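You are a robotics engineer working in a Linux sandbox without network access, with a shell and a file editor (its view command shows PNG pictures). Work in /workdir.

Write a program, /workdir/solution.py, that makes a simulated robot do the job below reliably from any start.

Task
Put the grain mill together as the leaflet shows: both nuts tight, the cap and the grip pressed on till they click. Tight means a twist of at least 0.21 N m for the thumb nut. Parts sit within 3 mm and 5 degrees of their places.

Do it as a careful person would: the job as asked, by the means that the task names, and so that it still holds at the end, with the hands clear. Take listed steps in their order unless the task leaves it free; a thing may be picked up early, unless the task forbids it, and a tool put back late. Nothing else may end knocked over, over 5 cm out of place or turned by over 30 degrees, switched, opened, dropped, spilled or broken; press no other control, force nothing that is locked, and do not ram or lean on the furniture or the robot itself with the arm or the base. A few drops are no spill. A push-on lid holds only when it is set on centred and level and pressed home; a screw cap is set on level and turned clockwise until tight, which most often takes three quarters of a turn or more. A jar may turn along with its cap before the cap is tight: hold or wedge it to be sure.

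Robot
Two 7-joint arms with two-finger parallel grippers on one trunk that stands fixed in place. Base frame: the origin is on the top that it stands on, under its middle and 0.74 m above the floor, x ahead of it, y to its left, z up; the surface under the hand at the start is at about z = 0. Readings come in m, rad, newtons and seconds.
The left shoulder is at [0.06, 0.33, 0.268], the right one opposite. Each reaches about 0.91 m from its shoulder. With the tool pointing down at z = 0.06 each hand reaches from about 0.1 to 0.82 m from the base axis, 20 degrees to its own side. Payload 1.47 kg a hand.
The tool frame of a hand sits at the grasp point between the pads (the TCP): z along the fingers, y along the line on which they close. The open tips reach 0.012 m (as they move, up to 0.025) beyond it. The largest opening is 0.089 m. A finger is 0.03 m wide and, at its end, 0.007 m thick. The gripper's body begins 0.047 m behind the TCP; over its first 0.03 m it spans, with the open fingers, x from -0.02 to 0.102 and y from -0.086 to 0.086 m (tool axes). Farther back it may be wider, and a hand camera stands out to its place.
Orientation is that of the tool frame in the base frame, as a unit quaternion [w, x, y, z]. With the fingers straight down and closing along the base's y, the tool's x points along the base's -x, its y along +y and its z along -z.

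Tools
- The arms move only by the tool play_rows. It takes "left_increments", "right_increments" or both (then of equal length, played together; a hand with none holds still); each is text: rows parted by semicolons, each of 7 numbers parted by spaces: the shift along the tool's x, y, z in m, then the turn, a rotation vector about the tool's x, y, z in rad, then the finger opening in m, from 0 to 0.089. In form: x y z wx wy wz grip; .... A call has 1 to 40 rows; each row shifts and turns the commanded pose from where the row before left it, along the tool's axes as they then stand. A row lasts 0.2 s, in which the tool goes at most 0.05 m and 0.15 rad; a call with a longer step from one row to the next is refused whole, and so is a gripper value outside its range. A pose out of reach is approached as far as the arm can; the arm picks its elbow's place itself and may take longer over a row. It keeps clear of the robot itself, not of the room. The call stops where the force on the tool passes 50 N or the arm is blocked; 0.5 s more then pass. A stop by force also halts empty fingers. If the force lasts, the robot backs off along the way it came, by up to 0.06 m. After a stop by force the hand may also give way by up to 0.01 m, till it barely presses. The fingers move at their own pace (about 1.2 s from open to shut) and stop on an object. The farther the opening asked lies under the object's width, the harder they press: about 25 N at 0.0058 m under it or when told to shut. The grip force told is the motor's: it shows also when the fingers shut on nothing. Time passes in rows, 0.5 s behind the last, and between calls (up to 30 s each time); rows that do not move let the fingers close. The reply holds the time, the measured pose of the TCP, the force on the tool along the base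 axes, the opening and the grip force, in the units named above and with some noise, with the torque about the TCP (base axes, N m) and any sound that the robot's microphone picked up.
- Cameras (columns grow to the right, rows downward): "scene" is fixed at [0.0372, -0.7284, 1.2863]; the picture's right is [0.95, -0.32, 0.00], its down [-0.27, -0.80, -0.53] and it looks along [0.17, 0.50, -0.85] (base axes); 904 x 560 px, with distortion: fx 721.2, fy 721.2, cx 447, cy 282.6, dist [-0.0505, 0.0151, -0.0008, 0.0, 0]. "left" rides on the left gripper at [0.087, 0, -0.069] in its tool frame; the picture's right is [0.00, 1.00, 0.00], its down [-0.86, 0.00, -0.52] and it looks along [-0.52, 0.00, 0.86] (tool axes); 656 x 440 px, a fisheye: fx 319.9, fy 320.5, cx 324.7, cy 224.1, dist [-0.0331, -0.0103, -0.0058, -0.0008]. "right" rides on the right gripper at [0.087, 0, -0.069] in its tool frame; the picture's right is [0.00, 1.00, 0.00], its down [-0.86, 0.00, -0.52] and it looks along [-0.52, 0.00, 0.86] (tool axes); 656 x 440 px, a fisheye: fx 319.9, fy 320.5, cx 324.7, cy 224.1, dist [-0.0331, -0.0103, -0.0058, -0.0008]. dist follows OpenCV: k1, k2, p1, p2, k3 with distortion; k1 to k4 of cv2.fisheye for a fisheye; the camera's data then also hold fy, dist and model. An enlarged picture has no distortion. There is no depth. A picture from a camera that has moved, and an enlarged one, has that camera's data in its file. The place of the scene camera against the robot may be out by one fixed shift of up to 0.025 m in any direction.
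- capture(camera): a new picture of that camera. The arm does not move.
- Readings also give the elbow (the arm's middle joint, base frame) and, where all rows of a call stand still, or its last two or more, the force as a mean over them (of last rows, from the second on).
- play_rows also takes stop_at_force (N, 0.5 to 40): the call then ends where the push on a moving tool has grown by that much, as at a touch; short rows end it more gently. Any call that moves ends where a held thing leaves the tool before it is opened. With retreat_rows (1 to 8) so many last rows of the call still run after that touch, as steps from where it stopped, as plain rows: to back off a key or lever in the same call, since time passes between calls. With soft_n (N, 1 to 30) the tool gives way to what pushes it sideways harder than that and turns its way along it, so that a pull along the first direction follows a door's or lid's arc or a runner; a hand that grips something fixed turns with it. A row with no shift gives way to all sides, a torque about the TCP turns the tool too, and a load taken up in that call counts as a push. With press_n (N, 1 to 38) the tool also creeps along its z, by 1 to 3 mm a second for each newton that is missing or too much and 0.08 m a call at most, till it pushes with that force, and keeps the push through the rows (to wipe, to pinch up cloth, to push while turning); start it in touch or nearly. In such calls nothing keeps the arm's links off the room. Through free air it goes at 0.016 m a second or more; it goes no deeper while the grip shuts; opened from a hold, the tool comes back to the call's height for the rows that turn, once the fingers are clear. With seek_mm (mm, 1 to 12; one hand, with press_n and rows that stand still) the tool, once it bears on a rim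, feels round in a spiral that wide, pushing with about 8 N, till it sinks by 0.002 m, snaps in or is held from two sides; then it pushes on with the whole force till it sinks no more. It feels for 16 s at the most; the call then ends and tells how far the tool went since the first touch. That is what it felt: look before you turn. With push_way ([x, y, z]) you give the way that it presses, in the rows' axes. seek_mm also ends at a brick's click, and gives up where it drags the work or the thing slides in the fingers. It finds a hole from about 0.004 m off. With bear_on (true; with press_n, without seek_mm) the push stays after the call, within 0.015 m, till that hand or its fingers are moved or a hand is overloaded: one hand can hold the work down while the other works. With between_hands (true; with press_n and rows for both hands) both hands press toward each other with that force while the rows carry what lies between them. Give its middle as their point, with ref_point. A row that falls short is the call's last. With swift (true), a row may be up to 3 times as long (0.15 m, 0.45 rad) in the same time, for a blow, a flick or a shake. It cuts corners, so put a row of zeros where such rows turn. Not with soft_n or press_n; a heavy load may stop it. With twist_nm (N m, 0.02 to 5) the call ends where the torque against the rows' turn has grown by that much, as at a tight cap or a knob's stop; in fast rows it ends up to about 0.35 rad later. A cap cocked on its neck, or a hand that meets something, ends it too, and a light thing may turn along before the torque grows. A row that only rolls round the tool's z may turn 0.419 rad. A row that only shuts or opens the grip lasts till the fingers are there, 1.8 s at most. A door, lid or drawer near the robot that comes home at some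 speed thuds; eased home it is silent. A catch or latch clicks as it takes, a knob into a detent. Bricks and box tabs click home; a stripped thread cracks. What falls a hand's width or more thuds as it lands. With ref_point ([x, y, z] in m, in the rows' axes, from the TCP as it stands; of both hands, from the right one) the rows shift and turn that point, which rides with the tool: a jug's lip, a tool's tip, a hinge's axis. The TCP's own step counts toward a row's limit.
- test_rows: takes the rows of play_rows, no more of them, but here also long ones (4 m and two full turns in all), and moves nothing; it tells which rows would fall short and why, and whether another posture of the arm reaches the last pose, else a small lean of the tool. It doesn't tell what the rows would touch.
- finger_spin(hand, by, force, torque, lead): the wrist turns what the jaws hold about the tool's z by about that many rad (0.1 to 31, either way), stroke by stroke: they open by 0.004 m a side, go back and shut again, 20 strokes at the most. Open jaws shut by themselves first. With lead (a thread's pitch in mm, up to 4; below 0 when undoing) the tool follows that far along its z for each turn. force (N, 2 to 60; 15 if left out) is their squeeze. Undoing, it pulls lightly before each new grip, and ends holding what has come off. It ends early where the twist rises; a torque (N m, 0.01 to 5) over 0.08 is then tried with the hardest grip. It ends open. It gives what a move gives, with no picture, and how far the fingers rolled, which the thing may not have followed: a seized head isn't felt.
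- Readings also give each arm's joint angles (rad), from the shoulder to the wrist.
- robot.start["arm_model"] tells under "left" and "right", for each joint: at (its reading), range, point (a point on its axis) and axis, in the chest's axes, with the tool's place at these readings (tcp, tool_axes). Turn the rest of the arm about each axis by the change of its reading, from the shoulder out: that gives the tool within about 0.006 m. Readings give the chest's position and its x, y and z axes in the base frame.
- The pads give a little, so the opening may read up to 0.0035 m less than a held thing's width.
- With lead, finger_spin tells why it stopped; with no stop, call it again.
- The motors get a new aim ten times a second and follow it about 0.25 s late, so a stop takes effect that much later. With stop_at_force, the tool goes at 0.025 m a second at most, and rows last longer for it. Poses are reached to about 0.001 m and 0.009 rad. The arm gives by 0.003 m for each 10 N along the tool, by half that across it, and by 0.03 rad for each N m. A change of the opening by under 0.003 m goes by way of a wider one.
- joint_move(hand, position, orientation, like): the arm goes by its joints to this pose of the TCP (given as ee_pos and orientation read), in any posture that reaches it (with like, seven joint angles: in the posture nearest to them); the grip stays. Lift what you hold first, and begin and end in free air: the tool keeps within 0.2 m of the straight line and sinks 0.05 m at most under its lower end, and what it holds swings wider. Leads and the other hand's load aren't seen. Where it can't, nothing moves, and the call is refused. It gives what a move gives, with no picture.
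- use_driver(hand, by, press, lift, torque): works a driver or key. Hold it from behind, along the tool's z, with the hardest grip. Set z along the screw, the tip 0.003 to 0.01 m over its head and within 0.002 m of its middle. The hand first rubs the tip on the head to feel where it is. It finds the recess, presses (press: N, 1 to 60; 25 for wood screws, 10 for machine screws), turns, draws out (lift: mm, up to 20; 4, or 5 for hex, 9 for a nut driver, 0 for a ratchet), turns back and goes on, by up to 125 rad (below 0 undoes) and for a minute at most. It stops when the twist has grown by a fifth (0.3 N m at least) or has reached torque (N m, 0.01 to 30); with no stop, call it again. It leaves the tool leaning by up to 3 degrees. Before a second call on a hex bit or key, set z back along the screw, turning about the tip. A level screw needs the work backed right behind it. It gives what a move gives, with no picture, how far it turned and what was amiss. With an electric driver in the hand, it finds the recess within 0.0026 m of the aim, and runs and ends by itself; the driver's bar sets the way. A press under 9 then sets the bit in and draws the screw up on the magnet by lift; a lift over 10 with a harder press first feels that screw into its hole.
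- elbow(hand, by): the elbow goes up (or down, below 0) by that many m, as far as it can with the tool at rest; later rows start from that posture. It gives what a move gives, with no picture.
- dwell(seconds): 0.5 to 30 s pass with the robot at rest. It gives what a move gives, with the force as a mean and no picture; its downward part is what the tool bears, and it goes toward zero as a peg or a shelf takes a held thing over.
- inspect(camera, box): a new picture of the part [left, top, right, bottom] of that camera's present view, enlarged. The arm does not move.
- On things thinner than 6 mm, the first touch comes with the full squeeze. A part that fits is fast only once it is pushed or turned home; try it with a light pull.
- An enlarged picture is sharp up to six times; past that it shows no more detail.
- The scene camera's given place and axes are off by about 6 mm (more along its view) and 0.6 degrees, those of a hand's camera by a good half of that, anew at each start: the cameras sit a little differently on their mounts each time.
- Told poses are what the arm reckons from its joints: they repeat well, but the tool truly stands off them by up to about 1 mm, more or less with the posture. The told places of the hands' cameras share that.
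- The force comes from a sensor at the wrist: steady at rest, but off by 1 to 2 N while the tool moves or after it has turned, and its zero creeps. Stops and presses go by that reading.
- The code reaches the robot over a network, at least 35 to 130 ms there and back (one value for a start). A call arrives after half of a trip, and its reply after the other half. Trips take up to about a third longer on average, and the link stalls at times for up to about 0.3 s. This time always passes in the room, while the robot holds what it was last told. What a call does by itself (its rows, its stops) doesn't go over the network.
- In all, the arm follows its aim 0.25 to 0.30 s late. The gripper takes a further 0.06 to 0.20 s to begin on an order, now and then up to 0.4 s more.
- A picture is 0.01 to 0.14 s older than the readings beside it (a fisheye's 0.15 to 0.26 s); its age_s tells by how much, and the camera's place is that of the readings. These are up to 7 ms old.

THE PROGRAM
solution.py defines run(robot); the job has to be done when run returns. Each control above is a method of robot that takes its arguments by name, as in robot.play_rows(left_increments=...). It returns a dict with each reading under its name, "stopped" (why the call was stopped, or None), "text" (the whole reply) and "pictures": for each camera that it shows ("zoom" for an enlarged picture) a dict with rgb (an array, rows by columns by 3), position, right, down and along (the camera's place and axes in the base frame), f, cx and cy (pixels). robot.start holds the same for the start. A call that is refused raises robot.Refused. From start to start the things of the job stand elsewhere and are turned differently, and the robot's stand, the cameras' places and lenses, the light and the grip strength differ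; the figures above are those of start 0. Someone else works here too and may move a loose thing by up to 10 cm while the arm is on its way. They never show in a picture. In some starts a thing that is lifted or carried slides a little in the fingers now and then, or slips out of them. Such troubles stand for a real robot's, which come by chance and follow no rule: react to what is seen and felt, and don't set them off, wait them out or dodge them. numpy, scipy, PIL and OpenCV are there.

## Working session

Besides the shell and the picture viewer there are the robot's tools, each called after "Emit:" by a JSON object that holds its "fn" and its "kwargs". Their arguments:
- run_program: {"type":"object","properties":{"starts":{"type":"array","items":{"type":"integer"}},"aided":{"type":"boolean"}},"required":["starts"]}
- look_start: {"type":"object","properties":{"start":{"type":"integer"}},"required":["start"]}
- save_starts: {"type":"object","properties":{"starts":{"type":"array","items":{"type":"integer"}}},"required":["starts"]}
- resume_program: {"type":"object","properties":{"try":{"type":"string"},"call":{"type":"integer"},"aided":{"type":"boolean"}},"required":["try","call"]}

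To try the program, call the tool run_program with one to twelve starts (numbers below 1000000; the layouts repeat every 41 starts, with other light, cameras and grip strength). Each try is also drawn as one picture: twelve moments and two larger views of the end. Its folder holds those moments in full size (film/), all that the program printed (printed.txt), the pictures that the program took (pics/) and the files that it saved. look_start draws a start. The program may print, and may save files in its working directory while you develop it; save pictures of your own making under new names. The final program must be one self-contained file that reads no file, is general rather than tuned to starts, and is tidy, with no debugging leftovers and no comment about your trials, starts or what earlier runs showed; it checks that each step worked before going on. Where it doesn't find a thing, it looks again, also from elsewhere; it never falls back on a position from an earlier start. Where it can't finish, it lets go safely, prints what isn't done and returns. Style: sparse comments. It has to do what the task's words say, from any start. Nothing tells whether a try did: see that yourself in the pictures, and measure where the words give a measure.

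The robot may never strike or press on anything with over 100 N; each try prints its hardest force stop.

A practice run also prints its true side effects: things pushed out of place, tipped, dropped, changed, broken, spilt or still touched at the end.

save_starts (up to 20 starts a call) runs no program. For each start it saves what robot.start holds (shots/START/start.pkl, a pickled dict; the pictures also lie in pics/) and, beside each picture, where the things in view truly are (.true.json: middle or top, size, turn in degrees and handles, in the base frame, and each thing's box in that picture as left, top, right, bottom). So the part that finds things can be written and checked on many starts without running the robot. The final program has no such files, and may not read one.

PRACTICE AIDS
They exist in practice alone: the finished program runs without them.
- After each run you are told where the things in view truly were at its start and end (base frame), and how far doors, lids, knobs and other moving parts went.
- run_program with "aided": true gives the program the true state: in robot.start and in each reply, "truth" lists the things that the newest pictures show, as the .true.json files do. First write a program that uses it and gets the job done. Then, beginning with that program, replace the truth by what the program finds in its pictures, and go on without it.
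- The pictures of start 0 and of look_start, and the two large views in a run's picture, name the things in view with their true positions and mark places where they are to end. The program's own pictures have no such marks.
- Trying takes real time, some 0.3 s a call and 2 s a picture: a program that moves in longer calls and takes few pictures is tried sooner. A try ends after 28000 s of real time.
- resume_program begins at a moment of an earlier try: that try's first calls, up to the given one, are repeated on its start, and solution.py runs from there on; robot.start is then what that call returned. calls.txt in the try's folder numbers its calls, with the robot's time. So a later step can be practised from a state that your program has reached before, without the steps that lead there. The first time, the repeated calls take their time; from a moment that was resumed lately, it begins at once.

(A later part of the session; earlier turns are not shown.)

```bash
cd /workdir && cat src/g_room.py
```

```text
# ---------------------------------------------------------------- the room

SWIVELS = np.array([0, 0.3, -0.3, 0.6, -0.6, 1, -1])
CRUISE = 275  # height of the tool between two places


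def distances(points, obstacles, limit):
    """How far each point is from the nearest obstacle, up to limit."""
    nearest = np.full(len(points), float(limit))
    low, high = points.min(0), points.max(0)
    for shape, pose in obstacles:
        middle = apply(pose, shape.middle)
        if norm(middle - middle.clip(low, high)) < shape.radius + limit:
            local = (points - pose[:3, 3]) @ pose[:3, :3]
            near = np.maximum(shape.low - local, local - shape.high).max(1) < nearest
            if near.any():
                nearest[near] = np.minimum(nearest[near], shape.distance(local[near]))
    return nearest


def robot_stand(arms):
    pole = Shape().drum(50, 0, 85).box((-135, 65), both(30), (80, 102))
    shapes = [pole.solid(np.vstack([ring(20, 100), ring(20, 900, -143)]))]
    for x, y, _ in (arm.chain.shoulder for arm in arms):
        shapes.append(Shape().drum(64, 0, 12, x, y).drum(48, 12, 215, x, y)
                      .box((x - 85, x), (y - 25, y + 25), (0, 70)))
    return [(shape, np.eye(4)) for shape in shapes]


def keep_out(arms):
    """The zones round its own stand into which the robot refuses to put a hand."""
    column, clamp = Shape().drum(68, 0, 180).drum(96, 180, 340), Shape().box((-145, 76), both(41), (70, 113))
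    return [(clamp, np.eye(4)), *((column, shift(*arm.chain.shoulder[:2])) for arm in arms)]


def raised(pose, height):
    return shift(z=max(0.0, height - pose[2, 3])) @ pose


@dataclass(eq=False)
class Stance:
    """A way down to a piece of work: tool poses from the highest on, and the joint angles at the highest."""
    cost: float
    arm: Arm
    leg: np.ndarray
    q: np.ndarray


def cheapest(stances):
    best = min(stances, key=lambda stance: stance.cost, default=None)
    if best is None or best.cost == np.inf:
        raise Trouble('no free way to it')
    return best


class Room:
    """What stands where, and the arms' ways among it."""

    def __init__(self, robot):
        self.arms = [Arm(robot, side) for side in ('left', 'right')]
        self.mill, self.rack = make_mill(), make_rack()
        self.parts = [make_drawer(), make_bush(), make_bed(), make_spindle(), make_runner(), make_worm(),
                      make_case(), make_hopper(), *map(make_pillar, RODS), make_bridge(), *map(make_nut, RODS),
                      make_crank(), make_cap(), make_grip()]
        self.fixtures, self.keep_out = robot_stand(self.arms), keep_out(self.arms)
        self.active, self.dead_ends, self.random = self.arms[0], [], np.random.default_rng(0)
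        self.corner = np.array([2000.0, 2000.0])

    def part(self, name):
        return next(part for part in self.parts if part.name == name)

    def seat(self, part):
        crank = self.part('crank')
        swung = heading(crank.pose) - heading(self.mill.pose) if part.name == 'crank grip' and crank.fitted else 0
        return self.mill.pose @ turn(z=swung) @ part.seat

    def on_course(self, part, pose):
        """True if the part, at this pose, is on its seat or has begun to go onto it."""
        if part.seat is None:
            return False
        x, y, z = (inv(self.seat(part)) @ pose)[:3, 3]
        if part.name == 'meal drawer':
            return abs(x) < 6 and -105 < y < 5 and abs(z) < 5
        return np.hypot(x, y) < 6 and -5 < z < part.gates[0] + 3 and lean(pose) < 10

    def assembly(self):
        return [self.mill, *(part for part in self.parts if part.fitted)]

    def loose(self):
        held = [arm.load for arm in self.arms]
        return [part for part in self.parts if part.pose is not None and not part.fitted and part not in held]

    def obstacles(self, *ignored):
        ignored += tuple(arm.load for arm in self.arms)
        return self.fixtures + [(thing.shape, thing.pose) for thing in (self.mill, self.rack, *self.parts)
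                                if thing.pose is not None and thing not in ignored]

    def floor(self, point):
        """The height of the table, rack or mill under the point."""
        heights = np.array([0, 8, DECK])
        ground = [(thing.shape, thing.pose) for thing in (self.mill, self.rack) if thing.pose is not None]
        return heights[np.sum(distances(corners(*point[:2, None], (4, 50)), ground, 1) < 0)]

    def other(self, arm):
        return self.arms[arm is self.arms[0]]

    def rest(self, arm):
        """Where the arm waits while the other one works."""
        x, y, _ = arm.chain.shoulder
        out = min(250 * arm.sign, self.corner[1] - 160 - y)
        pose = hand_at((x + 210, y + out, 460 - 0.25 * abs(out)), 180)
        return Stance(0, arm, pose[None], arm.chain.postures(pose[None], 0)[0][0])

    def hand_gaps(self, tools, cloud, obstacles, limit=15):
        points = np.vstack([apply(tool, cloud) for tool in tools])
        return distances(points, obstacles, limit).reshape(len(tools), -1).min(1)

    def arm_gaps(self, arm, q, other_q):
        """For each posture, the gap between the arm's links and all else."""
        balls, others = arm.balls(q), self.other(arm).balls(other_q)[0]
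        gaps = distances(balls[:, 2:-3].reshape(-1, 3), self.obstacles(), 130).reshape(len(balls), -1)
        gaps = np.minimum(gaps, balls[:, 2:-3, 2]) - BALL_RADII[2:-3]
        mutual = norm(balls[:, :, None] - others, axis=3) - BALL_RADII - BALL_RADII[:, None]
        own = norm(balls[:, 14:, None] - balls[:, None, :4], axis=3) - BALL_RADII[:4] - BALL_RADII[14:, None]
        return np.min([gaps.min(1), mutual.min((1, 2)) - 25, own.min((1, 2))], axis=0)

    def stances(self, arm, legs, costs=0.0):
        """For each leg, the best posture in which the arm can follow it."""
        legs, costs = np.array(legs), np.zeros(len(legs)) + costs
        for tried in self.dead_ends:
            apart = norm((legs[:, -1] - tried.leg[-1]) * (60, 60, 60, 1), axis=(1, 2))
            costs += 8 * ramp(apart, 60, 20) * (tried.arm is arm)
        stances = [Stance(np.inf, arm, leg, None) for leg in legs]
        open_legs = np.flatnonzero(costs < np.inf)
        if not len(open_legs):
            return stances
        poses, swivel = np.repeat(legs[open_legs], len(SWIVELS), 0), np.tile(SWIVELS, len(open_legs))
        waiting = self.rest(self.other(arm)).q
        q, slack = arm.chain.postures(poses[:, -1], swivel)
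        gap = self.arm_gaps(arm, q, waiting)
        for k in reversed(range(poses.shape[1] - 1)):
            lower, (q, more) = q, arm.chain.solve(poses[:, k], q, 12, keep_swivel=False)
            slack = np.minimum(slack, np.where(abs(q - lower).max(1) < 2, more, -1))
            gap = np.minimum(gap, self.arm_gaps(arm, q, waiting))
        wrist = poses[:, -1, :2, 3] - 247 * poses[:, -1, :2, 2] - arm.chain.shoulder[:2]
        cost = (1.5 * abs(swivel) + 0.15 * abs(q[:, 6]) + 4 * ramp(slack, 0.6, 0.1) + 4 * ramp(gap, 60, 10)
                + 3 * ramp(abs(norm(wrist, axis=1) - 390), 80, 350) + 4 * ramp(abs(q[:, :5:2]), 1.3, 2.5).sum(1))
        cost = np.where((slack > 0.08) & (gap > 10), cost, np.inf).reshape(len(open_legs), -1)
        for i, row, postures in zip(open_legs, cost, q.reshape(len(open_legs), -1, 7)):
            stances[i] = Stance(costs[i] + row.min(), arm, legs[i], postures[row.argmin()])
        return stances

    def crowding(self, leg, opening, obstacles):
        """The cost of the hand's nearness to the obstacles along a leg."""
        cloud, obstacles = gripper(opening).cloud, obstacles + self.keep_out
        tools = (tool for upper, lower in zip(leg[-2::-1], leg[::-1]) for tool in between(lower, upper, 6))
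        tool, least = leg[-1], 12 * (apply(leg[-1], cloud)[:, 2].min() > 0.3)
        while tool is not None and least > 0.3:
            gap = self.hand_gaps([tool], cloud, obstacles, 50)[0]
            tool, least = next(itertools.islice(tools, max(0, int(gap / 6)), None), None), min(least, gap)
        return 8 * ramp(least, 12, 0) ** 2 if least > 0.3 else np.inf

    def scraping(self, leg, cloud, obstacles):
        """The same for a held part, which may touch things where the leg ends."""
        tools = [tool for upper, lower in zip(leg, leg[1:]) for tool in between(upper, lower, 18)]
        gaps = self.hand_gaps(tools, cloud, obstacles, 30)
        cost = 3 * ramp(gaps.min(), 8, 0) + 3 * ramp(gaps[0], 30, 10)
        return cost if gaps.min() > min(1, gaps[-1] - 1) else np.inf

    def sweep(self, arm, start, goal):
        """Tool poses and joint angles of an even move of the joints."""
        count = int((abs(goal - start) * (1, 1, 1, 1, 0.6, 0.6, 0.25)).max() / 0.06) + 3
        q = np.linspace(start, goal, count)
        return arm.chain.forward(q)[0], q

    def clearances(self, arm, q):
        """For each posture in mid-air, the gaps round the hand, round the columns and round the links."""
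        tools, cloud = arm.chain.forward(q)[0], gripper(round(arm.width)).cloud[::4]
        if arm.load:
            cloud = np.vstack([cloud, apply(arm.hold, arm.load.shape.cloud[::3])])
        low = (tools[:, 2, :3] @ cloud.T).min(1) + tools[:, 2, 3]
        return np.array([np.minimum(self.hand_gaps(tools, cloud, self.obstacles(), 40), low - 70),
                         self.hand_gaps(tools, cloud, self.keep_out, 25) + 15, self.arm_gaps(arm, q, self.other(arm).q)])

    def passable(self, arm, start, goal):
        clearances = self.clearances(arm, self.sweep(arm, start, goal)[1])
        return all(gaps.min() > min(25, gaps[0] - 3, gaps[-1] - 3) for gaps in clearances)

    def route(self, arm, goal, detour=False):
        """Postures to pass on the way to goal: the shortest free path through a cloud of random ones."""
        if not detour and self.passable(arm, arm.q, goal):
            return []
        blend = self.random.uniform(-0.4, 1.4, (500, 1)).clip(0, 1)
        vias = arm.q + blend * (goal - arm.q) + self.random.normal(0, (0.6, 0.4, 0.4, 0.4, 0.3, 0.3, 0.3), (500, 7))
        vias = vias.clip(arm.chain.low + 0.15, arm.chain.high - 0.15)
        nodes = np.vstack([arm.q, goal, vias[(self.clearances(arm, vias) > 35).all(0) & (vias[:, 3] > 0.8)][:70]])
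        lengths = (norm(nodes[:, None] - nodes, axis=2) + 0.5) ** 1.2
        lengths[0, 1] = lengths[1, 0] = np.inf
        free = functools.lru_cache(None)(lambda a, b: self.passable(arm, nodes[a], nodes[b]))
        for _ in range(600):
            following, path = dijkstra(lengths, indices=1, return_predecessors=True)[1], [0]
            while following[path[-1]] >= 0:
                path.append(following[path[-1]])
            blocked = [edge for edge in zip(path, path[1:]) if not free(*edge)]
            if path[-1] == 1 and not blocked:
                return nodes[path[1:-1]]
            for a, b in blocked:
                lengths[a, b] = lengths[b, a] = np.inf
        raise Trouble(f'the {arm.side} arm finds no way')

    def swing(self, arm, goal, pose=None, splits=4):
        """Moves by the joints, in pieces short enough for the tool to keep near a straight line."""
        tools, q = self.sweep(arm, arm.q, goal)
        way = tools[:, :3, 3]
        bulge = norm(way - np.linspace(way[0], way[-1], len(way)), axis=1).max()
        straight = bulge < 130 and way[:, 2].min() > way[[0, -1], 2].min() - 30
        if straight and arm.swing(tools[-1] if pose is None else pose, goal):
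            return True
        halves = (q[len(q) // 2], None), (goal, pose)
        return splits > 0 and all(self.swing(arm, *half, splits - 1) for half in halves)

    def travel(self, stance):
        arm = stance.arm
        if abs(arm.q - stance.q).max() < 0.1 and norm(arm.pose[:3, 3] - stance.leg[0][:3, 3]) < 3:
            return
        for attempt in range(4):
            route = self.route(arm, stance.q, attempt > 0)
            if all(self.swing(arm, q) for q in route) and self.swing(arm, stance.q, stance.leg[0]):
                return
            arm.move(shift(z=30 * (arm.aim[2, 3] < 420)) @ arm.aim, stop_at_force=8)
        raise Trouble(f'the {arm.side} arm cannot go there')

    def go(self, stance):
        """Brings the stance's arm to the top of its leg, with the other one out of the way."""
        self.travel(self.rest(self.other(stance.arm)))
        self.active = stance.arm
        self.dead_ends.append(stance)
        self.travel(stance)
        if len(stance.leg) > 2 and not stance.arm.reaches(*stance.leg[1:], *stance.leg[1::-1]):
            raise Trouble('the hand cannot get there')
        return self.dead_ends.pop().arm
```

```bash
cd /workdir && cat src/h_eyes.py
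```

```text
# ---------------------------------------------------------------- finding things

RACK_PLACES = {'spindle': [shift(-85, 0, 10)], 'pillar': [shift(0, 0, 8), shift(75, 0, 8)],
               'bridge bar': [shift(0, 60, 20)]}
LIKELY, SURE = 0.35, 0.58  # scores of a fit: the share of a part's edges that the picture shows


def grounded(view, part, pose):
    """Slides a pose that is about on the table along the line of sight till it is right on it."""
    ray, bottom = view.camera[:3, 3] - part.focus(pose), part.bottom(pose)
    return shift(*-bottom * ray / ray[2]) @ pose if bottom < 3.5 else pose


class Eyes:
    """Finds and measures things with the hand cameras."""

    def __init__(self, room):
        self.room = room

    def find_mill(self):
        room, mill = self.room, self.room.mill
        views = [View(arm.lens, arm) for arm in room.arms]
        for x, arm in itertools.product((330, 230, 430, None), room.arms):
            guesses = [search(view, mill, [mill.lying(300, 0, yaw) for yaw in range(-98, -81, 4)], 250, 2.5, 1)[0]
                       for view in views]
            score, guess = best_of(guesses)
            if score > 0.5:
                mill.pose = best_of([fit([view], mill.shape, guess, (9, 9, 0, 0, 0, 2), 3) for view in views])[1]
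                return self.find_surroundings(views)
            if x:
                room.travel(cheapest(room.stances(arm, [[hand_at((x, 130 * arm.sign, 400))]])))
                views.append(arm.capture())
        raise Trouble('the base of the mill was not found')

    def find_surroundings(self, views):
        """The two walls show as dark lines at the table's edge, the leaflet by its white margin."""
        room, origin = self.room, self.room.mill.pose[:3, 3]
        for axis, (out, along) in enumerate(itertools.permutations(np.eye(3)[:2])):
            line = np.arange(50, 400, 15)[:, None] * along
            offsets = origin + np.arange(330, 750, 4)[:, None] * out
            foot = contrast(views, np.vstack([line + 25 * out, line - 25 * out]), np.vstack([line, line]), offsets)[1]
            room.corner[axis] = foot[axis] - 15
            room.fixtures.append((Shape().box((0, 500), both(1500), (0, 1500)),
                                  shift(*room.corner[axis] * out) @ turn(z=90 * axis)))
        margins = [Shape().frame((-grow, 305 + grow), both(214 + grow), 0, 12).points for grow in (-4, 7)]
        offsets = origin + corners(np.arange(120, 290, 5), np.arange(-420, -40, 5), (0,))
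        stands = [turn(z=yaw) @ turn(y=-59) for yaw in range(-12, 13, 3)]
        _, foot, stand = best_of([(*contrast(views, *(apply(stand, m) for m in margins), offsets), stand)
                                  for stand in stands])
        room.fixtures.append((Shape().box((0, 315), both(224), (-150, 5)), shift(*foot) @ stand))

    def calibrate(self, arm):
        """Finds how the camera sits on the hand, from views of the mill's base from four sides."""
        room, mill = self.room, self.room.mill
        deck, views = apply(mill.pose, (0, 0, DECK)), []
        for yaw, tilt in ((45, 0), (135, 0), (225, 0), (315, 0), (0, 32)):
            hands = [(hand_at(deck, yaw + more, tilt), abs(more) / 15) for more in range(-45, 46, 15)]
            legs = [[hand @ shift(z=-back) for back in (230, 170)] for hand, _ in hands]
            costs = [cost + room.crowding(leg, OPEN, room.obstacles()) for leg, (_, cost) in zip(legs, hands)]
            with contextlib.suppress(Trouble):
                stance = cheapest(room.stances(arm, legs, costs))
                views.append(room.go(stance).zoom(deck + (0, 0, 30), 130))
                if yaw in (135, 315):
                    arm.move(stance.leg[1])
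                    views.append(arm.zoom(deck + (0, 0, 30), 130))
        self.align(arm, views)

    def align(self, arm, views):
        mill, seen = self.room.mill, []
        level = mill.lying(*mill.pose[:2, 3], heading(mill.pose))
        for view in views:
            guess = search(view, mill, [mill.pose @ turn(z=a) for a in (-1.5, 0, 1.5)], 25, 1.2, 1)[0][1]
            score, pose = fit([view], mill.shape, guess, (5, 5, 4, 1, 1, 2), 2)
            if score > 0.4:
                seen.append((view, inv(view.camera) @ pose))
        marks = corners(both(60), both(40), (DECK, 150))
        spread = (5, 5, 9, 0.6, 0.6, 0.6, 9, 9, 0.3, 0.03, 0.03, 2)

        def misses(v):
            gaps = [apply(view.tool @ MOUNT @ twist(v[:6]) @ local, marks) - apply(level @ twist(v[6:]), marks)
                    for view, local in seen]
            return np.r_[np.ravel(gaps), v / spread]

        def model(v):
            mount, base = MOUNT @ twist(rough[:6] + v[:6]), level @ twist(rough[6:] + v[6:12])
            return [inv(view.tool @ twist(w) @ mount) @ base for view, w in zip(views, v[12:].reshape(-1, 6))]

        if len(seen) < 4:
            raise Trouble(f'the {arm.side} camera could not be calibrated')
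        rough = least_squares(misses, np.zeros(12), loss='soft_l1').x
        arm.mount = MOUNT @ twist(rough[:6])
        sights = [(view, *view.edges(mill.shape, level @ twist(rough[6:]))) for view in views]
        play = [np.repeat((0.15, 0.03), 3) * (1 if lean(view.tool) > 170 else 3) for view in views]
        values = rough + adjust(sights, model, np.r_[spread, np.ravel(play)], narrowing(1))[0][:12]
        arm.mount, mill.pose = MOUNT @ twist(values[:6]), level @ twist(values[6:])
        arm.base = mill.pose

    def look_at(self, point, distance=300.0, side=None):
        """Brings a hand over the point, the camera toward side if one is asked for."""
        room, obstacles, stances = self.room, self.room.obstacles(), []
        legs, costs = [], []
        for yaw, tilt in itertools.product(range(0, 360, 30), (0, -15, -35, 15)):
            hand = hand_at(point, yaw, tilt) @ shift(z=-distance)
            ray = np.linspace(apply(hand, MOUNT[:3, 3]), point, 20)[:-4]
            cost = room.crowding([hand], OPEN, obstacles) + abs(tilt + 5) / 15
            cost += 5 * (distances(ray, obstacles, 9).min() < 8) + (abs(wrap(yaw - side)) / 30 if side else 0)
            legs.append([hand])
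            costs.append(cost)
        for arm in room.arms:
            stances += [s for s in room.stances(arm, legs, costs) if s.cost < np.inf]
        for stance in sorted(stances, key=lambda s: s.cost + 0.4 * norm(s.q - s.arm.q))[:3]:
            with contextlib.suppress(Trouble):
                return room.go(stance)
        raise Trouble('no hand can look there')

    def judge(self, view, part, guess, width=1.0):
        """Fits a part that lies loose. Gives a score and its pose."""
        tip, pivot = 1.0 if part.name in RACK_PLACES or part.strayed else 0.1, guess
        spread = (3, 3, 0.4 + part.strayed, tip, tip, 9 * bool(part.period))
        if lean(guess) > 5:
            spread, pivot = (5, 5, 2, 3, 3, 9), shift(*part.focus(guess))
        score, pose = fit([view], part.shape, guess, spread, width, pivot, self.room.obstacles(part))
        if part.mark:
            score *= 0.5 + 0.5 * view.colour_match(part.mark[0], apply(pose, part.mark[1]))
        return score * (0.4 + 0.6 * view.colour_match(part.colour, apply(pose, part.probes))), pose

    def examine(self, view, part, guess):
        """The best pose of the part near the guess, in any heading."""
        cell = float(np.clip(part.shape.radius / 45, 0.4, 1.2))
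        poses = [pose for _, pose in search(view, part, part.spins(guess, 4 * cell), 10, cell)]
        poses += [pose @ turn(z=180) for pose in poses if part.period == 360 and lean(pose) < 5]
        return best_of([self.judge(view, part, pose, 2.5 * cell) for pose in poses])

    def identify(self, arm, part, guess):
        """Takes a close look. A part that has strayed is tried in all the ways in which it can lie."""
        view, guesses = self.close_up(arm, part, guess, 18), [guess]
        if part.strayed and part.shape.radius < 60:
            middle = apply(guess, part.shape.middle)
            ray = (view.camera[:3, 3] - middle) / (view.camera[2, 3] - middle[2])
            for pose in (part.lying(0, 0, rest=rest) for rest in part.rests):
                own = apply(pose, part.shape.middle)
                guesses.append(shift(*middle + ray * (self.room.floor(middle) + own[2] - middle[2]) - own) @ pose)
        results = [self.examine(view, part, pose) for pose in guesses]
        score, pose = max(results, key=lambda r: (r[0] - LIKELY) * len(view.edges(part.shape, r[1])[0]) ** 0.5)
        return score, grounded(view, part, pose)

    def free(self, part, pose):
        """False where the part would stand inside something else."""
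        others = self.room.obstacles(part, self.room.rack)
        core = part.shape.middle + 0.8 * (part.shape.cloud[::3] - part.shape.middle)
        return np.mean(distances(apply(pose, core), others, 1) < 0) < 0.25 or self.room.on_course(part, pose)

    def in_sight(self, arm, point, *ignored):
        """False if the point is outside the camera's view or behind something."""
        camera, size = arm.pose @ arm.mount, np.array(arm.lens['rgb'].shape[1::-1])
        blockers = [*self.room.obstacles(*ignored), (gripper(round(arm.width)), arm.pose)]
        framed = (abs(project(arm.lens, apply(inv(camera), point)) - size / 2) < size / 2 - 15).all()
        return framed and distances(np.linspace(camera[:3, 3], point, 80)[12:], blockers, 1).min() > 0

    def hints(self, view, part, centre, reach):
        """Scores and poses of what looks like the part from afar."""
        room, hints = self.room, []
        cell = float(np.clip(part.shape.radius / 25, 1.4, 1.8 if part.strayed else 2.5))
        for rest in part.rests if part.strayed else part.rests[:1]:
            for level in (0, DECK) if part.strayed else (0,):
                poses = part.spins(shift(z=level) @ part.lying(*centre[:2], rest=rest), 3.5 * cell)
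                for score, pose in search(view, part, poses, reach, cell):
                    step = room.floor(part.focus(pose)) - level if part.strayed else 0
                    if abs(step) < 10:
                        hints.append((score, shift(z=step) @ pose))
        if part.strayed and part is next(other for other in room.parts if not other.fitted):
            hints += [(0.5, room.seat(part) @ shift(z=height)) for height in {0, *part.gates}]
        return hints + [(0.6, part.last)] * (part.last is not None)

    def scan(self, arm, centre, reach, wanted):
        """Searches round centre for those of the wanted things that have no pose."""
        view, doubts = arm.capture(), []
        hints = [(score, part, pose) for part in wanted if part.pose is None
                 for score, pose in self.hints(view, part, centre, reach) if score > 0.45]
        for _, part, guess in sorted(hints, key=lambda hint: -hint[0]):
            if part.pose is None and self.free(part, guess) and self.in_sight(arm, part.focus(guess), self.room.rack):
                score, pose = self.identify(arm, part, guess)
                if score > SURE and not part.strayed and self.free(part, pose):
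                    self.settle(part, pose)
                elif score > LIKELY:
                    doubts.append((score, part, pose))
        for _, part, guess in sorted(doubts, key=lambda doubt: -doubt[0])[:len(wanted) + 3]:
            if part.pose is None and self.free(part, guess):
                arm = self.look_at(apply(guess, part.shape.middle), 200 + part.shape.radius / 2)
                score, pose = self.identify(arm, part, guess)
                if score > (LIKELY + SURE) / 2 and self.free(part, pose):
                    self.settle(part, pose)

    def settle(self, thing, pose):
        thing.pose = pose
        if thing is self.room.rack:
            for name, places in RACK_PLACES.items():
                for part, place in zip((p for p in self.room.parts if p.name == name), places):
                    part.pose = part.pose if part.fitted else pose @ place

    def survey(self, wanted, first=()):
        """Looks over the table, spot by spot and then again from other sides, till all wanted things are found."""
        x, y = self.room.mill.pose[:2, 3]
        spots = [(x + dx, y + dy) for dx, dy in ((20, -280), (-170, -160), (170, -40), (-170, 130), (10, 330),
                                                 (210, 250), (-180, 430), (-150, -450), (140, -450), (240, 450))]
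        for side, distance in ((None, 340), (180, 280), (90, 280), (360, 280)):
            for spot in (*first, *spots):
                if all(part.pose is not None for part in wanted):
                    return
                with contextlib.suppress(Trouble):
                    self.scan(self.look_at((*spot[:2], 0), distance, side), spot, 190, wanted)

    def explore(self):
        room = self.room
        self.find_mill()
        for arm in room.arms:
            self.calibrate(arm)
        self.survey([room.rack, *(part for part in room.parts if part.name not in RACK_PLACES)])

    def review(self, spot):
        """Checks the loose parts round the spot, and searches for all that are missing."""
        room = self.room
        arm = self.look_at((*spot[:2], 0))
        for part in room.loose():
            if norm(part.pose[:2, 3] - spot[:2]) < 190 and self.in_sight(arm, part.focus(part.pose), part):
                try:
                    self.track(arm, part)
                except Lost:
                    part.lose()
        missing = [part for part in room.parts if part.pose is None]
        if missing:
            self.scan(arm, spot, 190, missing)
            self.survey(missing, [part.last[:3, 3] for part in missing if part.last is not None])

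    def close_up(self, arm, part, pose, margin=10.0):
        return arm.zoom(apply(pose, part.shape.middle), 1.1 * part.shape.radius + margin)

    def track(self, arm, part, earlier=None):
        """Measures a loose part anew, as it may have been moved. An earlier view helps with its height."""
        view = self.close_up(arm, part, part.pose, 15)
        results = [self.judge(view, part, part.pose, 1.5)]
        if results[0][0] < 0.6:
            results += [self.judge(view, part, shift(*way) @ part.pose, 1.5) for way in ring(2.5, 0, n=6)]
            results.append(self.examine(view, part, part.pose))
        score, pose = best_of(results)
        if score < LIKELY:
            raise Lost('it is no longer where it was')
        if earlier and (part.strayed or lean(pose) > 5):
            middle = apply(pose, part.shape.middle)
            starts = [shift(*far * unit(view.camera[:3, 3] - middle)) @ pose for far in range(-9, 13, 3)]
            joint, better = best_of([fit([earlier, view], part.shape, start, (3, 3, 3, 3, 3, 3), 1.5, shift(*middle),
                                         self.room.obstacles(part)) for start in starts])
            pose = better if joint > 0.8 * score else pose
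        part.pose = part.nearest(grounded(view, part, pose), part.pose)
        return view

    def sight_load(self, arm):
        """Measures how the part sits in the fingers: it may have slid down or swung round the pads."""
        part, results = arm.load, []
        view = self.close_up(arm, part, arm.pose @ arm.hold)
        pads = arm.pose @ shift(z=12)
        step = min(4.0, np.degrees(2.5 / norm(apply(arm.hold, part.shape.hull), axis=1).max()))
        for drop, swing in itertools.product((0, 3, 6, 9), (0, -1, 1, -2, 2)):
            start = shift(z=-drop) @ pads @ turn(y=swing * step) @ shift(z=-12) @ arm.hold
            score, pose = fit([view], part.shape, start, (0.7, 0.3, 0.7, 0.3, 1.5, 1.0), 1.2, pads)
            results.append((score - 0.03 * bool(drop) - 0.015 * abs(swing), pose))
        score, pose = best_of(results)
        if score > LIKELY:
            arm.hold = inv(arm.pose) @ pose
        return score

    def sight_mill(self, arm, views):
        """Measures where the mill, with all that is on it, stands by this arm's present reckoning."""
        room, mill = self.room, self.room.mill
        score, pose = fit(views, mill.shape, arm.base, (0.7, 0.7, 0.5, 0.05, 0.05, 0.2), 1.2,
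                          arm.base @ shift(z=DECK), room.obstacles(mill))
        change = (pose if score > LIKELY + 0.05 else arm.base) @ inv(mill.pose)
        for thing in room.assembly():
            thing.pose = change @ thing.pose
        return score

    def sight_fitted(self, part, views, spread=(0.5, 0.5, 1.5, 1.5, 1.5, 3)):
        spread = np.multiply(spread, (1, 1, 1, 1, 1, bool(part.period)))
        tilts = [np.eye(4)] + [turn(*way) for way in ring(1.1, 0, n=6) if part.name == 'spindle']
        score, pose = best_of([fit(views, part.shape, part.pose @ tilt, spread, 1.2, part.pose,
                                   self.room.obstacles(part)) for tilt in tilts])
        if score > LIKELY:
            part.pose = pose
        return score
```

```bash
cd /workdir && cat src/i_job.py
```

```text
# ---------------------------------------------------------------- the job

ON_SPINDLE = ('runner stone', 'feed worm', 'bridge bar', 'crank', 'spindle cap')
KEYED = ('runner stone', 'feed worm', 'crank')
DRAWER_OUT, DRAWER_HALF = 123, 70  # how far the drawer stands out before the slot, and when it is let go
PITCH, STROKE = 1.25, 170          # of the nuts' thread, and of the hand that turns them
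TRIES = 8


def picking_legs(hand, part, pose):
    hang = hand[2, 3] - part.bottom(pose)
    if part.name in RACK_PLACES:
        nears = [shift(z=45) @ hand]
    else:
        nears = [hand @ shift(z=-back) for back in ((45,) if lean(hand) > 165 else (45, 140))]
    return [[raised(near, CRUISE - 15 + hang), near, hand] for near in nears]


def fitting_legs(hand, part, pose):
    if part.name == 'meal drawer':
        ways = [[shift(45 * side, -DRAWER_OUT, 230), shift(45 * side, -DRAWER_OUT - 3, 20),
                 shift(3 * side, -DRAWER_OUT - abs(side), 0.8) @ turn(z=3 * side), shift(0, -DRAWER_HALF, 0.8)]
                for side in (0, -1, 1)]
        return [[pose @ step @ inv(pose) @ hand for step in way] for way in ways]
    near = shift(z=part.gates[0] + 28) @ hand
    strokes = [hand @ turn(z=STROKE * k / 2) for k in (-1, 0, 1, 0)] * (part.name == 'thumb nut')
    return [[raised(shift(z=45) @ near, CRUISE - 15 + hand[2, 3] - pose[2, 3]), near, hand, *strokes]]


class Job:
    def __init__(self, robot):
        self.room = Room(robot)
        self.eyes = Eyes(self.room)
        self.snapped = set()

    def options(self, part, grasps, poses, make_legs):
        """For each arm and grasp, the best stance for the part at any of the poses."""
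        room, obstacles, best = self.room, self.room.obstacles(part), {}
        mates = room.assembly() if room.on_course(part, poses[0]) else [room.rack] * (part.name in RACK_PLACES)
        cases = [(grasp, leg) for grasp in grasps for pose in poses for leg in make_legs(pose @ grasp.pose, part, pose)]
        costs = np.array([grasp.cost + room.crowding(leg, grasp.opening, obstacles) for grasp, leg in cases])
        for i in np.flatnonzero(costs < np.inf):
            grasp, leg = cases[i]
            costs[i] += room.scraping(leg, apply(inv(grasp.pose), part.shape.cloud[::2]), room.obstacles(part, *mates))
            costs[i] += norm(leg[1][:2, 3] - leg[2][:2, 3]) / 60
        for arm in room.arms * bool(cases):
            for (grasp, _), stance in zip(cases, room.stances(arm, [leg for _, leg in cases], costs)):
                if stance.cost < getattr(best.get((arm, grasp)), 'cost', np.inf):
                    best[arm, grasp] = stance
        return best

    def placings(self, part, grasps, make_legs=fitting_legs):
        return self.options(part, grasps, part.alike(self.room.seat(part)), make_legs)

    def plan(self, part, pose):
        """The grasp and the two stances with which one hand takes the part from pose and fits it, or None."""
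        grasps = part.grasps
        if not upright(pose):
            grasps = part.turnings(pose) if part.name == 'spindle' else []
        picks, places = self.options(part, grasps, part.alike(pose), picking_legs), self.placings(part, grasps)
        plans = [(key[1], picks[key], places[key]) for key in picks if key in places]
        return min(plans, key=lambda plan: plan[1].cost + plan[2].cost, default=None)

    def workable(self, part, pose):
        if upright(pose) or part.name == 'spindle':
            return self.plan(part, pose)
        return self.options(part, part.turnings(pose), part.alike(pose), picking_legs)

    def free_spot(self, part, arm, grasp, choosy=True):
        """A stance for setting the part down where a hand can go on with it, or None."""
        room = self.room
        front, left = room.corner
        spots = corners(np.arange(130, front - 130, 35), np.arange(left - 1080, left - 130, 35), (4,))
        space = distances(spots, [*room.obstacles(part), self.drawer_way()], 150) - part.shape.radius
        strain = abs(norm(spots[:, :2] - arm.chain.shoulder[:2], axis=1) - 380)
        order = np.argsort(ramp(strain, 60, 200) + ramp(space, 90, 20))
        fingers = apply(part.lying(0, 0, rest=grasp.rest) @ grasp.pose, gripper(grasp.opening).hull)
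        lift = shift(z=np.clip(1 - fingers[:, 2].min(), 0, 6))
        for x, y, _ in spots[order][space[order] > 20][:24:3]:
            poses = [lift @ part.lying(x, y, yaw, grasp.rest) for yaw in range(0, 360, 20)]
            inward = [pose for pose in poses if pose[:2, 2] @ unit(arm.chain.shoulder[:2] - (x, y)) > 0.8]
            stance = self.options(part, [grasp], inward or poses, picking_legs).get((arm, grasp))
            if stance and (not choosy or self.workable(part, inv(lift) @ stance.leg[-1] @ inv(grasp.pose))):
                return stance

    def drawer_way(self):
        drawer = self.room.parts[0]
        return Shape().box(both(65), (-80 if drawer.fitted else -215, -65), (0, 60)), self.room.mill.pose

    def move_aside(self, part):
        """Puts the part on a better spot, nearer to upright if it has fallen over. False if no hand can take it."""
        pose, picks = part.pose, {}
        if part.name != 'spindle':
            grasps = [*part.grasps, *part.holds] if upright(pose) else part.turnings(pose)
            picks = self.options(part, grasps, part.alike(pose), picking_legs)
        if not upright(pose) and all(stance.cost > 14 for stance in picks.values()):
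            picks |= self.options(part, part.shiftings(pose), part.alike(pose), picking_legs)
        for (arm, grasp), start in sorted(picks.items(), key=lambda pick: pick[1].cost)[:12]:
            goal = self.free_spot(part, arm, grasp)
            if goal:
                self.pick(part, grasp, start)
                self.set_down(goal)
                return True
        return False

    def make_room(self, part):
        """Moves the part, or else the nearest of its neighbours."""
        cloud = apply(part.pose, part.shape.cloud)
        gaps = {other: distances(cloud, [(other.shape, other.pose)], 99).min() for other in self.room.loose()}
        neighbours = sorted((other for other in gaps if gaps[other] < 90 and other is not part), key=gaps.get)
        if not any(map(self.move_aside, (part, *neighbours))):
            self.drag(part)

    def drag(self, part):
        """Draws the part away from what it lies against, with the shut fingers on top of it."""
        room, obstacles = self.room, self.room.obstacles(part)
        cloud, legs, costs = apply(part.pose, part.shape.cloud), [], []
        away = norm((cloud - part.focus(part.pose))[:, :2], axis=1)
        top = cloud[np.argmax(cloud[:, 2] - 0.4 * away)]
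        if top[2] - part.bottom(part.pose) > 60:
            raise Trouble('no hand can take it')
        ways = sorted(ring(45, 0), key=lambda way: -distances(cloud + way / 2, obstacles, 30).mean())[:3]
        for way, yaw, tilt in itertools.product(ways, (0, 180), (0, -25, 25, -45)):
            hand = clasp(0, top[2] - 1, np.degrees(np.arctan2(way[1], way[0])) + yaw, tilt, *top[:2], inset=0)
            hand = shift(*6 * unit(way) * (not tilt)) @ hand
            legs.append([raised(hand, CRUISE), hand, shift(*way) @ hand])
            costs.append(abs(tilt) / 5 + room.crowding(legs[-1], 0, obstacles))
        stance = cheapest([stance for arm in room.arms for stance in room.stances(arm, legs, costs)])
        arm, (_, start, end) = room.go(stance), stance.leg
        arm.set_grip(0)
        arm.move(shift(z=25) @ start)
        arm.move(shift(z=-3) @ start, step=2, stop_at_force=3)
        arm.press(4, between(arm.aim, end @ inv(start) @ arm.aim, 3))
        arm.move(shift(z=45) @ arm.aim, step=10)
        raise Lost('it lies where no hand can take it')

    def set_down(self, stance):
        arm, part = self.room.go(stance), stance.arm.load
        self.eyes.sight_load(arm)
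        pose = stance.leg[-1] @ inv(arm.grasp.pose)
        hand = pose @ inv(arm.hold)
        arm.move(shift(z=30) @ stance.leg[1])
        arm.move(stance.leg[1], shift(z=5) @ hand, shift(z=-3) @ hand, step=(5, 5, 1), stop_at_force=4)
        if norm(arm.pose[:3, 3] - hand[:3, 3]) > 6:
            self.room.dead_ends.append(stance)
            raise Lost('something lies on the spot that was meant for it')
        self.release(arm)
        part.pose = shift(z=-part.bottom(pose)) @ pose
        arm.retreat()

    def take(self, part, grasp, stance):
        """Comes down to the part, looking at it twice, and grips it."""
        room, arm = self.room, self.room.go(stance)
        top, near, planned = stance.leg
        part.pose, approach, view = part.nearest(part.pose, planned @ inv(grasp.pose)), inv(planned) @ near, None
        with contextlib.suppress(Lost):
            view = self.eyes.track(arm, part)
        hand = part.pose @ grasp.pose
        if room.crowding([top, hand @ approach, hand], grasp.opening, room.obstacles(part)) == np.inf:
            room.dead_ends.append(stance)
            raise Trouble('the hand cannot get at it')
        if norm(rotvec(inv(planned) @ hand)) < 20:
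            arm.grip = grasp.opening
            arm.move(hand @ approach)
            self.eyes.track(arm, part, view)
        hand = part.pose @ grasp.pose
        if norm(rotvec(inv(planned) @ hand)) >= 20:
            raise Trouble('it has been turned')
        if not arm.move(hand @ shift(*6 * unit(approach[:3, 3])), hand, step=(5, 1.5), stop_at_force=6):
            if norm(arm.pose[:3, 3] - hand[:3, 3]) > 3:
                room.dead_ends.append(stance)
                raise Lost('the fingers met something on their way to it')
            arm.move(shift(z=1) @ arm.aim)
        arm.set_grip(grasp.width - 12)
        if not -4.2 < arm.width - grasp.width < 3:
            room.dead_ends.append(stance)
            raise Lost('the fingers did not close on it')
        part.last = part.pose
        arm.load, arm.grasp, arm.hold, arm.clamp = part, grasp, inv(grasp.pose), arm.width

    def pick(self, part, grasp, stance):
        self.take(part, grasp, stance)
        top, near, hand = stance.leg
        stance.arm.move(stance.arm.aim @ inv(hand) @ near, top, step=(8, 35))

    def release(self, arm):
        arm.load = None
        arm.set_grip(arm.clamp + 12)
        arm.move(arm.aim @ shift(z=-45), step=10)

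    def course(self, part, seat):
        """Gives the part's pose at each height over its seat, to suit how its mate stands."""
        room, aside, twisted = self.room, np.zeros(3), 0.0
        if part.name in ON_SPINDLE:
            spindle = room.part('spindle').pose
            aside = (apply(spindle, (0, 0, 159)) - seat[:3, 3]) * (1, 1, 0)
            twisted = wrap(heading(spindle) - heading(seat), 90) * (part.name in KEYED)
        if part.name == 'crank grip':
            seat = shift(*apply(room.part('crank').pose, (75, 0, 43)) - (0, 0, 17) - seat[:3, 3]) @ seat
        return lambda height: (shift(*aside * ramp(height - part.gates[0], -30, -12))
                               @ seat @ shift(z=height) @ turn(z=twisted))

    def line_up(self, part, stance):
        """Comes down to just over the mate, measuring it and the held part. Gives the part's course."""
        room, eyes, arm = self.room, self.eyes, stance.arm
        way_round = part.nearest(UPRIGHT, inv(room.seat(part)) @ stance.leg[-1] @ inv(arm.grasp.pose))
        mouth = apply(room.seat(part), (0, 0, part.gates[0] - 10))
        views = [arm.zoom(apply(room.mill.pose, (0, 0, 100)), 125)]
        mate = room.part('crank' if part.name == 'crank grip' else 'spindle')
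        loose = part.name in (*ON_SPINDLE, 'crank grip')
        if loose:
            views.append(arm.zoom(mouth, 45))
        eyes.sight_load(arm)
        arm.move(room.seat(part) @ way_round @ shift(z=part.gates[0] + 28) @ inv(arm.hold))
        views.append(arm.zoom(mouth, 110 if part.shape.radius > 50 and not loose else 50))
        eyes.sight_mill(arm, views)
        if loose:
            eyes.sight_fitted(mate, views, (0.3, 0.3, 0.3, 0.7, 0.7, 2))
        eyes.sight_load(arm)
        return self.course(part, room.seat(part) @ way_round)

    def sink(self, arm, part, course):
        """Lowers the part along its course till it touches. Gives its height over the seat."""
        heights = [max(-2, self.height(arm, course))]
        while heights[-1] > -2.5:
            slow = any(-3.5 < heights[-1] - gate < 6 for gate in (*part.gates, 0))
            heights.append(heights[-1] - (1.2 if slow else 4))
        arm.follow([course(h) @ inv(arm.hold) for h in heights[1:]], stop_at_force=5)
        return self.height(arm, course)

    def height(self, arm, course):
        return (arm.pose @ arm.hold)[2, 3] - course(0)[2, 3]

    def lower(self, arm, part, course, goal=1.5):
        """Works the part down over its mate till it is no higher than goal."""
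        if self.sink(arm, part, course) < goal:
            return
        for attempt in range(0 if part.name == 'spindle' else 4):
            self.eyes.sight_load(arm)
            if attempt % 2 and part.period:
                swings = 5 * np.sin(np.linspace(0, 2 * np.pi, 17))
                arm.press(4, [arm.aim @ arm.hold @ turn(z=angle) @ inv(arm.hold) for angle in swings])
            elif self.height(arm, course) > goal:
                arm.press(8, seek_mm=3)
            if self.sink(arm, part, course) < goal + 1.5:
                return
        for aside in np.vstack([np.zeros(3), ring(2, 0, n=6), ring(3.6, 0, n=10)]):
            arm.move(shift(z=4) @ arm.aim)
            self.eyes.sight_load(arm)
            arm.move(shift(*aside) @ course(self.height(arm, course)) @ inv(arm.hold), step=1, stop_at_force=8)
            if self.sink(arm, part, lambda height: shift(*aside) @ course(height)) < goal + 1.5:
                return
        raise Trouble('it does not go down to its seat')

    def insert(self, arm, part, course):
        self.lower(arm, part, course)
        self.release(arm)

    def slide_in(self, stance):
        """Sets the drawer on the apron and slides it half-way into its slot."""
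        room, eyes, arm = self.room, self.eyes, stance.arm
        way = [inv(room.mill.pose) @ hand @ arm.hold for hand in stance.leg[1:]]
        eyes.sight_mill(arm, [arm.zoom(apply(room.mill.pose, (0, 0, 100)), 125)])
        eyes.sight_load(arm)
        arm.move(shift(z=55) @ room.mill.pose @ way[0] @ inv(arm.hold))
        eyes.sight_load(arm)
        over, mouth, inside = (room.mill.pose @ pose @ inv(arm.hold) for pose in way)
        if not arm.move(over, step=5, stop_at_force=6):
            raise Lost('something lies before the slot')
        for aside, up in itertools.product((0, 1.8, -1.8), (0, -1.2, 1.2)):
            offset = shift(*aside * room.mill.pose[:2, 0], up)
            arm.move(offset @ mouth, step=3, stop_at_force=10)
            if arm.move(offset @ inside, step=3, stop_at_force=6):
                self.release(arm)
                return arm.retreat()
        raise Trouble('it does not go into the slot')

    def push_stances(self, drawer):
        """Ways to push the drawer home: by its tab, or with shut fingers against the tab's end."""
        room, seat = self.room, self.room.seat(drawer)
        pushes = leaning(0, 26, (0, -25, 25, -45, 45), (0, 180), 3, y=-83.6 - 7, inset=1)
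        pushes += leaning(0, 20, (0,), both(90), y=-83.6 - 15) + leaning(7.8, 13, (0,), both(90), y=-82)
        starts = [seat @ shift(0, -DRAWER_HALF - 11 * (not push.width)) @ push.pose for push in pushes]
        legs = [[raised(start, CRUISE), start, seat @ push.pose] for push, start in zip(pushes, starts)]
        costs = [push.cost + room.crowding(leg, push.opening, room.obstacles(drawer))
                 for push, leg in zip(pushes, legs)]
        return {stance: push for arm in room.arms for stance, push in zip(room.stances(arm, legs, costs), pushes)}

    def push_home(self, drawer):
        room, seat, pushes = self.room, self.room.seat(drawer), self.push_stances(drawer)
        stance = cheapest(pushes)
        arm = room.go(stance)
        start, end = arm.base @ inv(room.mill.pose) @ stance.leg[1:]
        arm.grip = pushes[stance].opening * bool(pushes[stance].width)
        arm.move(shift(z=35) @ start)
        if not arm.move(start, step=5, stop_at_force=6):
            room.dead_ends.append(stance)
            raise Lost('the fingers met something on their way to its tab')
        arm.set_grip(0)
        unhindered = arm.move(*(shift(*far * seat[:3, 1]) @ end for far in (-9, 5)), step=(5, 1), stop_at_force=8)
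        short = (end - arm.pose)[:3, 3] @ seat[:3, 1]
        arm.set_grip(pushes[stance].opening * bool(pushes[stance].width))
        arm.move(*(shift(*-8 * seat[:2, 1], up) @ arm.aim for up in (0, 45)), step=10)
        if unhindered or short > 9:
            raise Trouble('it did not go in to its stop')
        drawer.pose = seat
        self.confirm(arm, drawer, 2.5)

    def stroke(self, arm, part, course, sweep, step, torque):
        """Takes a new grip on the nut and turns it. True if its resistance rose to the torque."""
        height = max(0, part.pose[2, 3] - course(0)[2, 3])
        middle = course(height + 1.5) @ arm.grasp.pose
        arm.set_grip(arm.clamp + 8)
        arm.roll(-sweep / 2 - heading(inv(middle) @ arm.aim))
        arm.move(middle @ turn(z=-sweep / 2))
        idle = arm.torque
        arm.set_grip(arm.clamp - 8)
        resisted = not arm.roll(sweep, step, PITCH * (height > 0), twist_nm=max(0.15, torque + idle - arm.torque))
        part.pose = course(height - PITCH * (heading(inv(middle) @ arm.pose) + sweep / 2) / 360)
        return resisted

    def screw_on(self, arm, part, course):
        self.lower(arm, part, course, part.gates[-1] + 1.5)
        part.pose, arm.load = course(min(self.height(arm, course), part.gates[-1])), None
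        stroke, torque, tight = functools.partial(self.stroke, arm, part, course), 0.3, 0
        for count in range(1, 31):
            if not stroke(STROKE, 22, 0.15):
                continue
            if part.pose[2, 3] - course(0)[2, 3] < 4:
                tight += sum(stroke(60, 1.5, torque) for _ in range(2))
                if tight >= 2:
                    return self.release(arm)
                torque = max(0.225, torque - 0.02)
            elif stroke(60, 1.5, 0.15):
                for _ in range(count + 1):
                    stroke(-STROKE, 12, 1.0)
                raise Trouble('it jams on the thread')
        raise Trouble('it does not get tight')

    def click_on(self, arm, part, course):
        """Sets the part on, then presses on its top with shut fingers till it snaps."""
        arm.heard = ''
        self.lower(arm, part, course, 5)
        over = arm.aim @ shift(z=-45)
        top = shift(*course(part.shape.high[2] + tip_reach(0))[:3, 3] - over[:3, 3]) @ over
        self.release(arm)
        arm.set_grip(0)
        arm.move(shift(z=7) @ top, shift(z=-3) @ top, step=(5, 1), stop_at_force=4)
        for force in (14, 22, 32):
            arm.press(force, [arm.aim] * 6)
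            if 'snap' in arm.heard:
                self.snapped.add(part)
                break
        arm.move(over, step=10)
        arm.set_grip(OPEN)
        part.pose = course(0)
        if part not in self.snapped:
            raise Trouble('it does not click')

    def confirm(self, arm, part, tolerance=4.5):
        """Backs away and checks in pictures that the part sits in its place."""
        room, eyes, expected = self.room, self.eyes, part.pose
        views = [eyes.close_up(arm, part, expected)]
        arm.move(raised(shift(z=40) @ arm.aim, CRUISE))
        arm.set_grip(OPEN)
        for side in (None, 180, 90, 270):
            arm = eyes.look_at(part.focus(expected), 200, side) if side else arm
            views.append(eyes.close_up(arm, part, expected))
            score = eyes.sight_fitted(part, views[-2:])
            off, part.pose = inv(room.seat(part)) @ part.pose, expected
            if score > LIKELY and norm(off[:3, 3]) < tolerance and lean(off) < 4:
                part.pose, part.fitted = room.seat(part) @ turn(z=heading(off)), True
                return
        raise Lost('it is not in its place')

    def fetch(self, part):
        """Takes the part up, moving things aside if need be. Gives the stance for fitting it."""
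        arm = self.room.active
        if arm.load is part:
            return cheapest([stance for stance in self.placings(part, [arm.grasp]).values() if stance.arm is arm])
        for _ in range(5):
            plan = self.plan(part, part.pose)
            if plan:
                self.pick(part, *plan[:2])
                return plan[2]
            self.make_room(part)
        raise Trouble('no hand can take it to its place')

    def fit_drawer(self, drawer):
        room = self.room
        if not room.on_course(drawer, drawer.pose):
            for part in room.loose():
                in_the_way = distances(apply(part.pose, part.shape.cloud), [self.drawer_way()], 1).min() < 0
                if in_the_way and part is not drawer:
                    self.move_aside(part)
            goal = self.fetch(drawer)
            room.go(goal)
            self.slide_in(goal)
        self.push_home(drawer)

    def fit_part(self, part):
        room = self.room
        if part.name == 'meal drawer':
            return self.fit_drawer(part)
        if part in room.loose() and room.on_course(part, part.pose):
            grasps = {stance: key[1] for key, stance in self.placings(part, part.grasps, picking_legs).items()}
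            goal = cheapest(grasps)
            self.take(part, grasps[goal], goal)
            course = self.course(part, part.nearest(room.seat(part), part.pose))
        else:
            goal = self.fetch(part)
            room.go(goal)
            course = self.line_up(part, goal)
        methods = {'thumb nut': self.screw_on, 'spindle cap': self.click_on, 'crank grip': self.click_on}
        methods.get(part.name, self.insert)(goal.arm, part, course)
        self.confirm(goal.arm, part)

    def let_go(self, keep=None):
        """Draws the working hand back and sets down what it holds."""
        room, arm = self.room, self.room.active
        if not arm.load:
            arm.set_grip(arm.width + 12)
        arm.retreat()
        part = arm.load
        if part and part is not keep:
            origins = [] if room.on_course(part, part.last) else [arm.grasp]
            back = self.options(part, origins, part.alike(part.last), picking_legs).get((arm, arm.grasp))
            self.set_down(cheapest(filter(None, [back or self.free_spot(part, arm, arm.grasp, False)])))
        if not arm.load:
            arm.set_grip(OPEN)

    def recover(self, part, trouble):
        spot = self.room.active.pose[:3, 3]
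        self.let_go(keep=part if part.name == 'spindle' else None)
        if isinstance(trouble, Lost) and not self.room.active.load:
            self.eyes.review(spot)

    def assemble(self):
        for part in self.room.parts:
            trouble = None
            for _ in range(TRIES):
                try:
                    if trouble:
                        self.recover(part, trouble)
                    if part.pose is None:
                        raise Lost('it was not found')
                    self.fit_part(part)
                    break
                except Trouble as error:
                    trouble = error
            else:
                raise Trouble(f'{part.name}: {trouble}')


def run(robot):
    job = Job(robot)
    room = job.room
    try:
        job.eyes.explore()
        job.assemble()
    except (Trouble, robot.Refused) as trouble:
        print(f'Stopped ({trouble}). Not fitted:', ', '.join(part.name for part in room.parts if not part.fitted))
        with contextlib.suppress(Trouble, robot.Refused):
            job.let_go()
    with contextlib.suppress(Trouble):
        room.go(room.rest(room.active))
```

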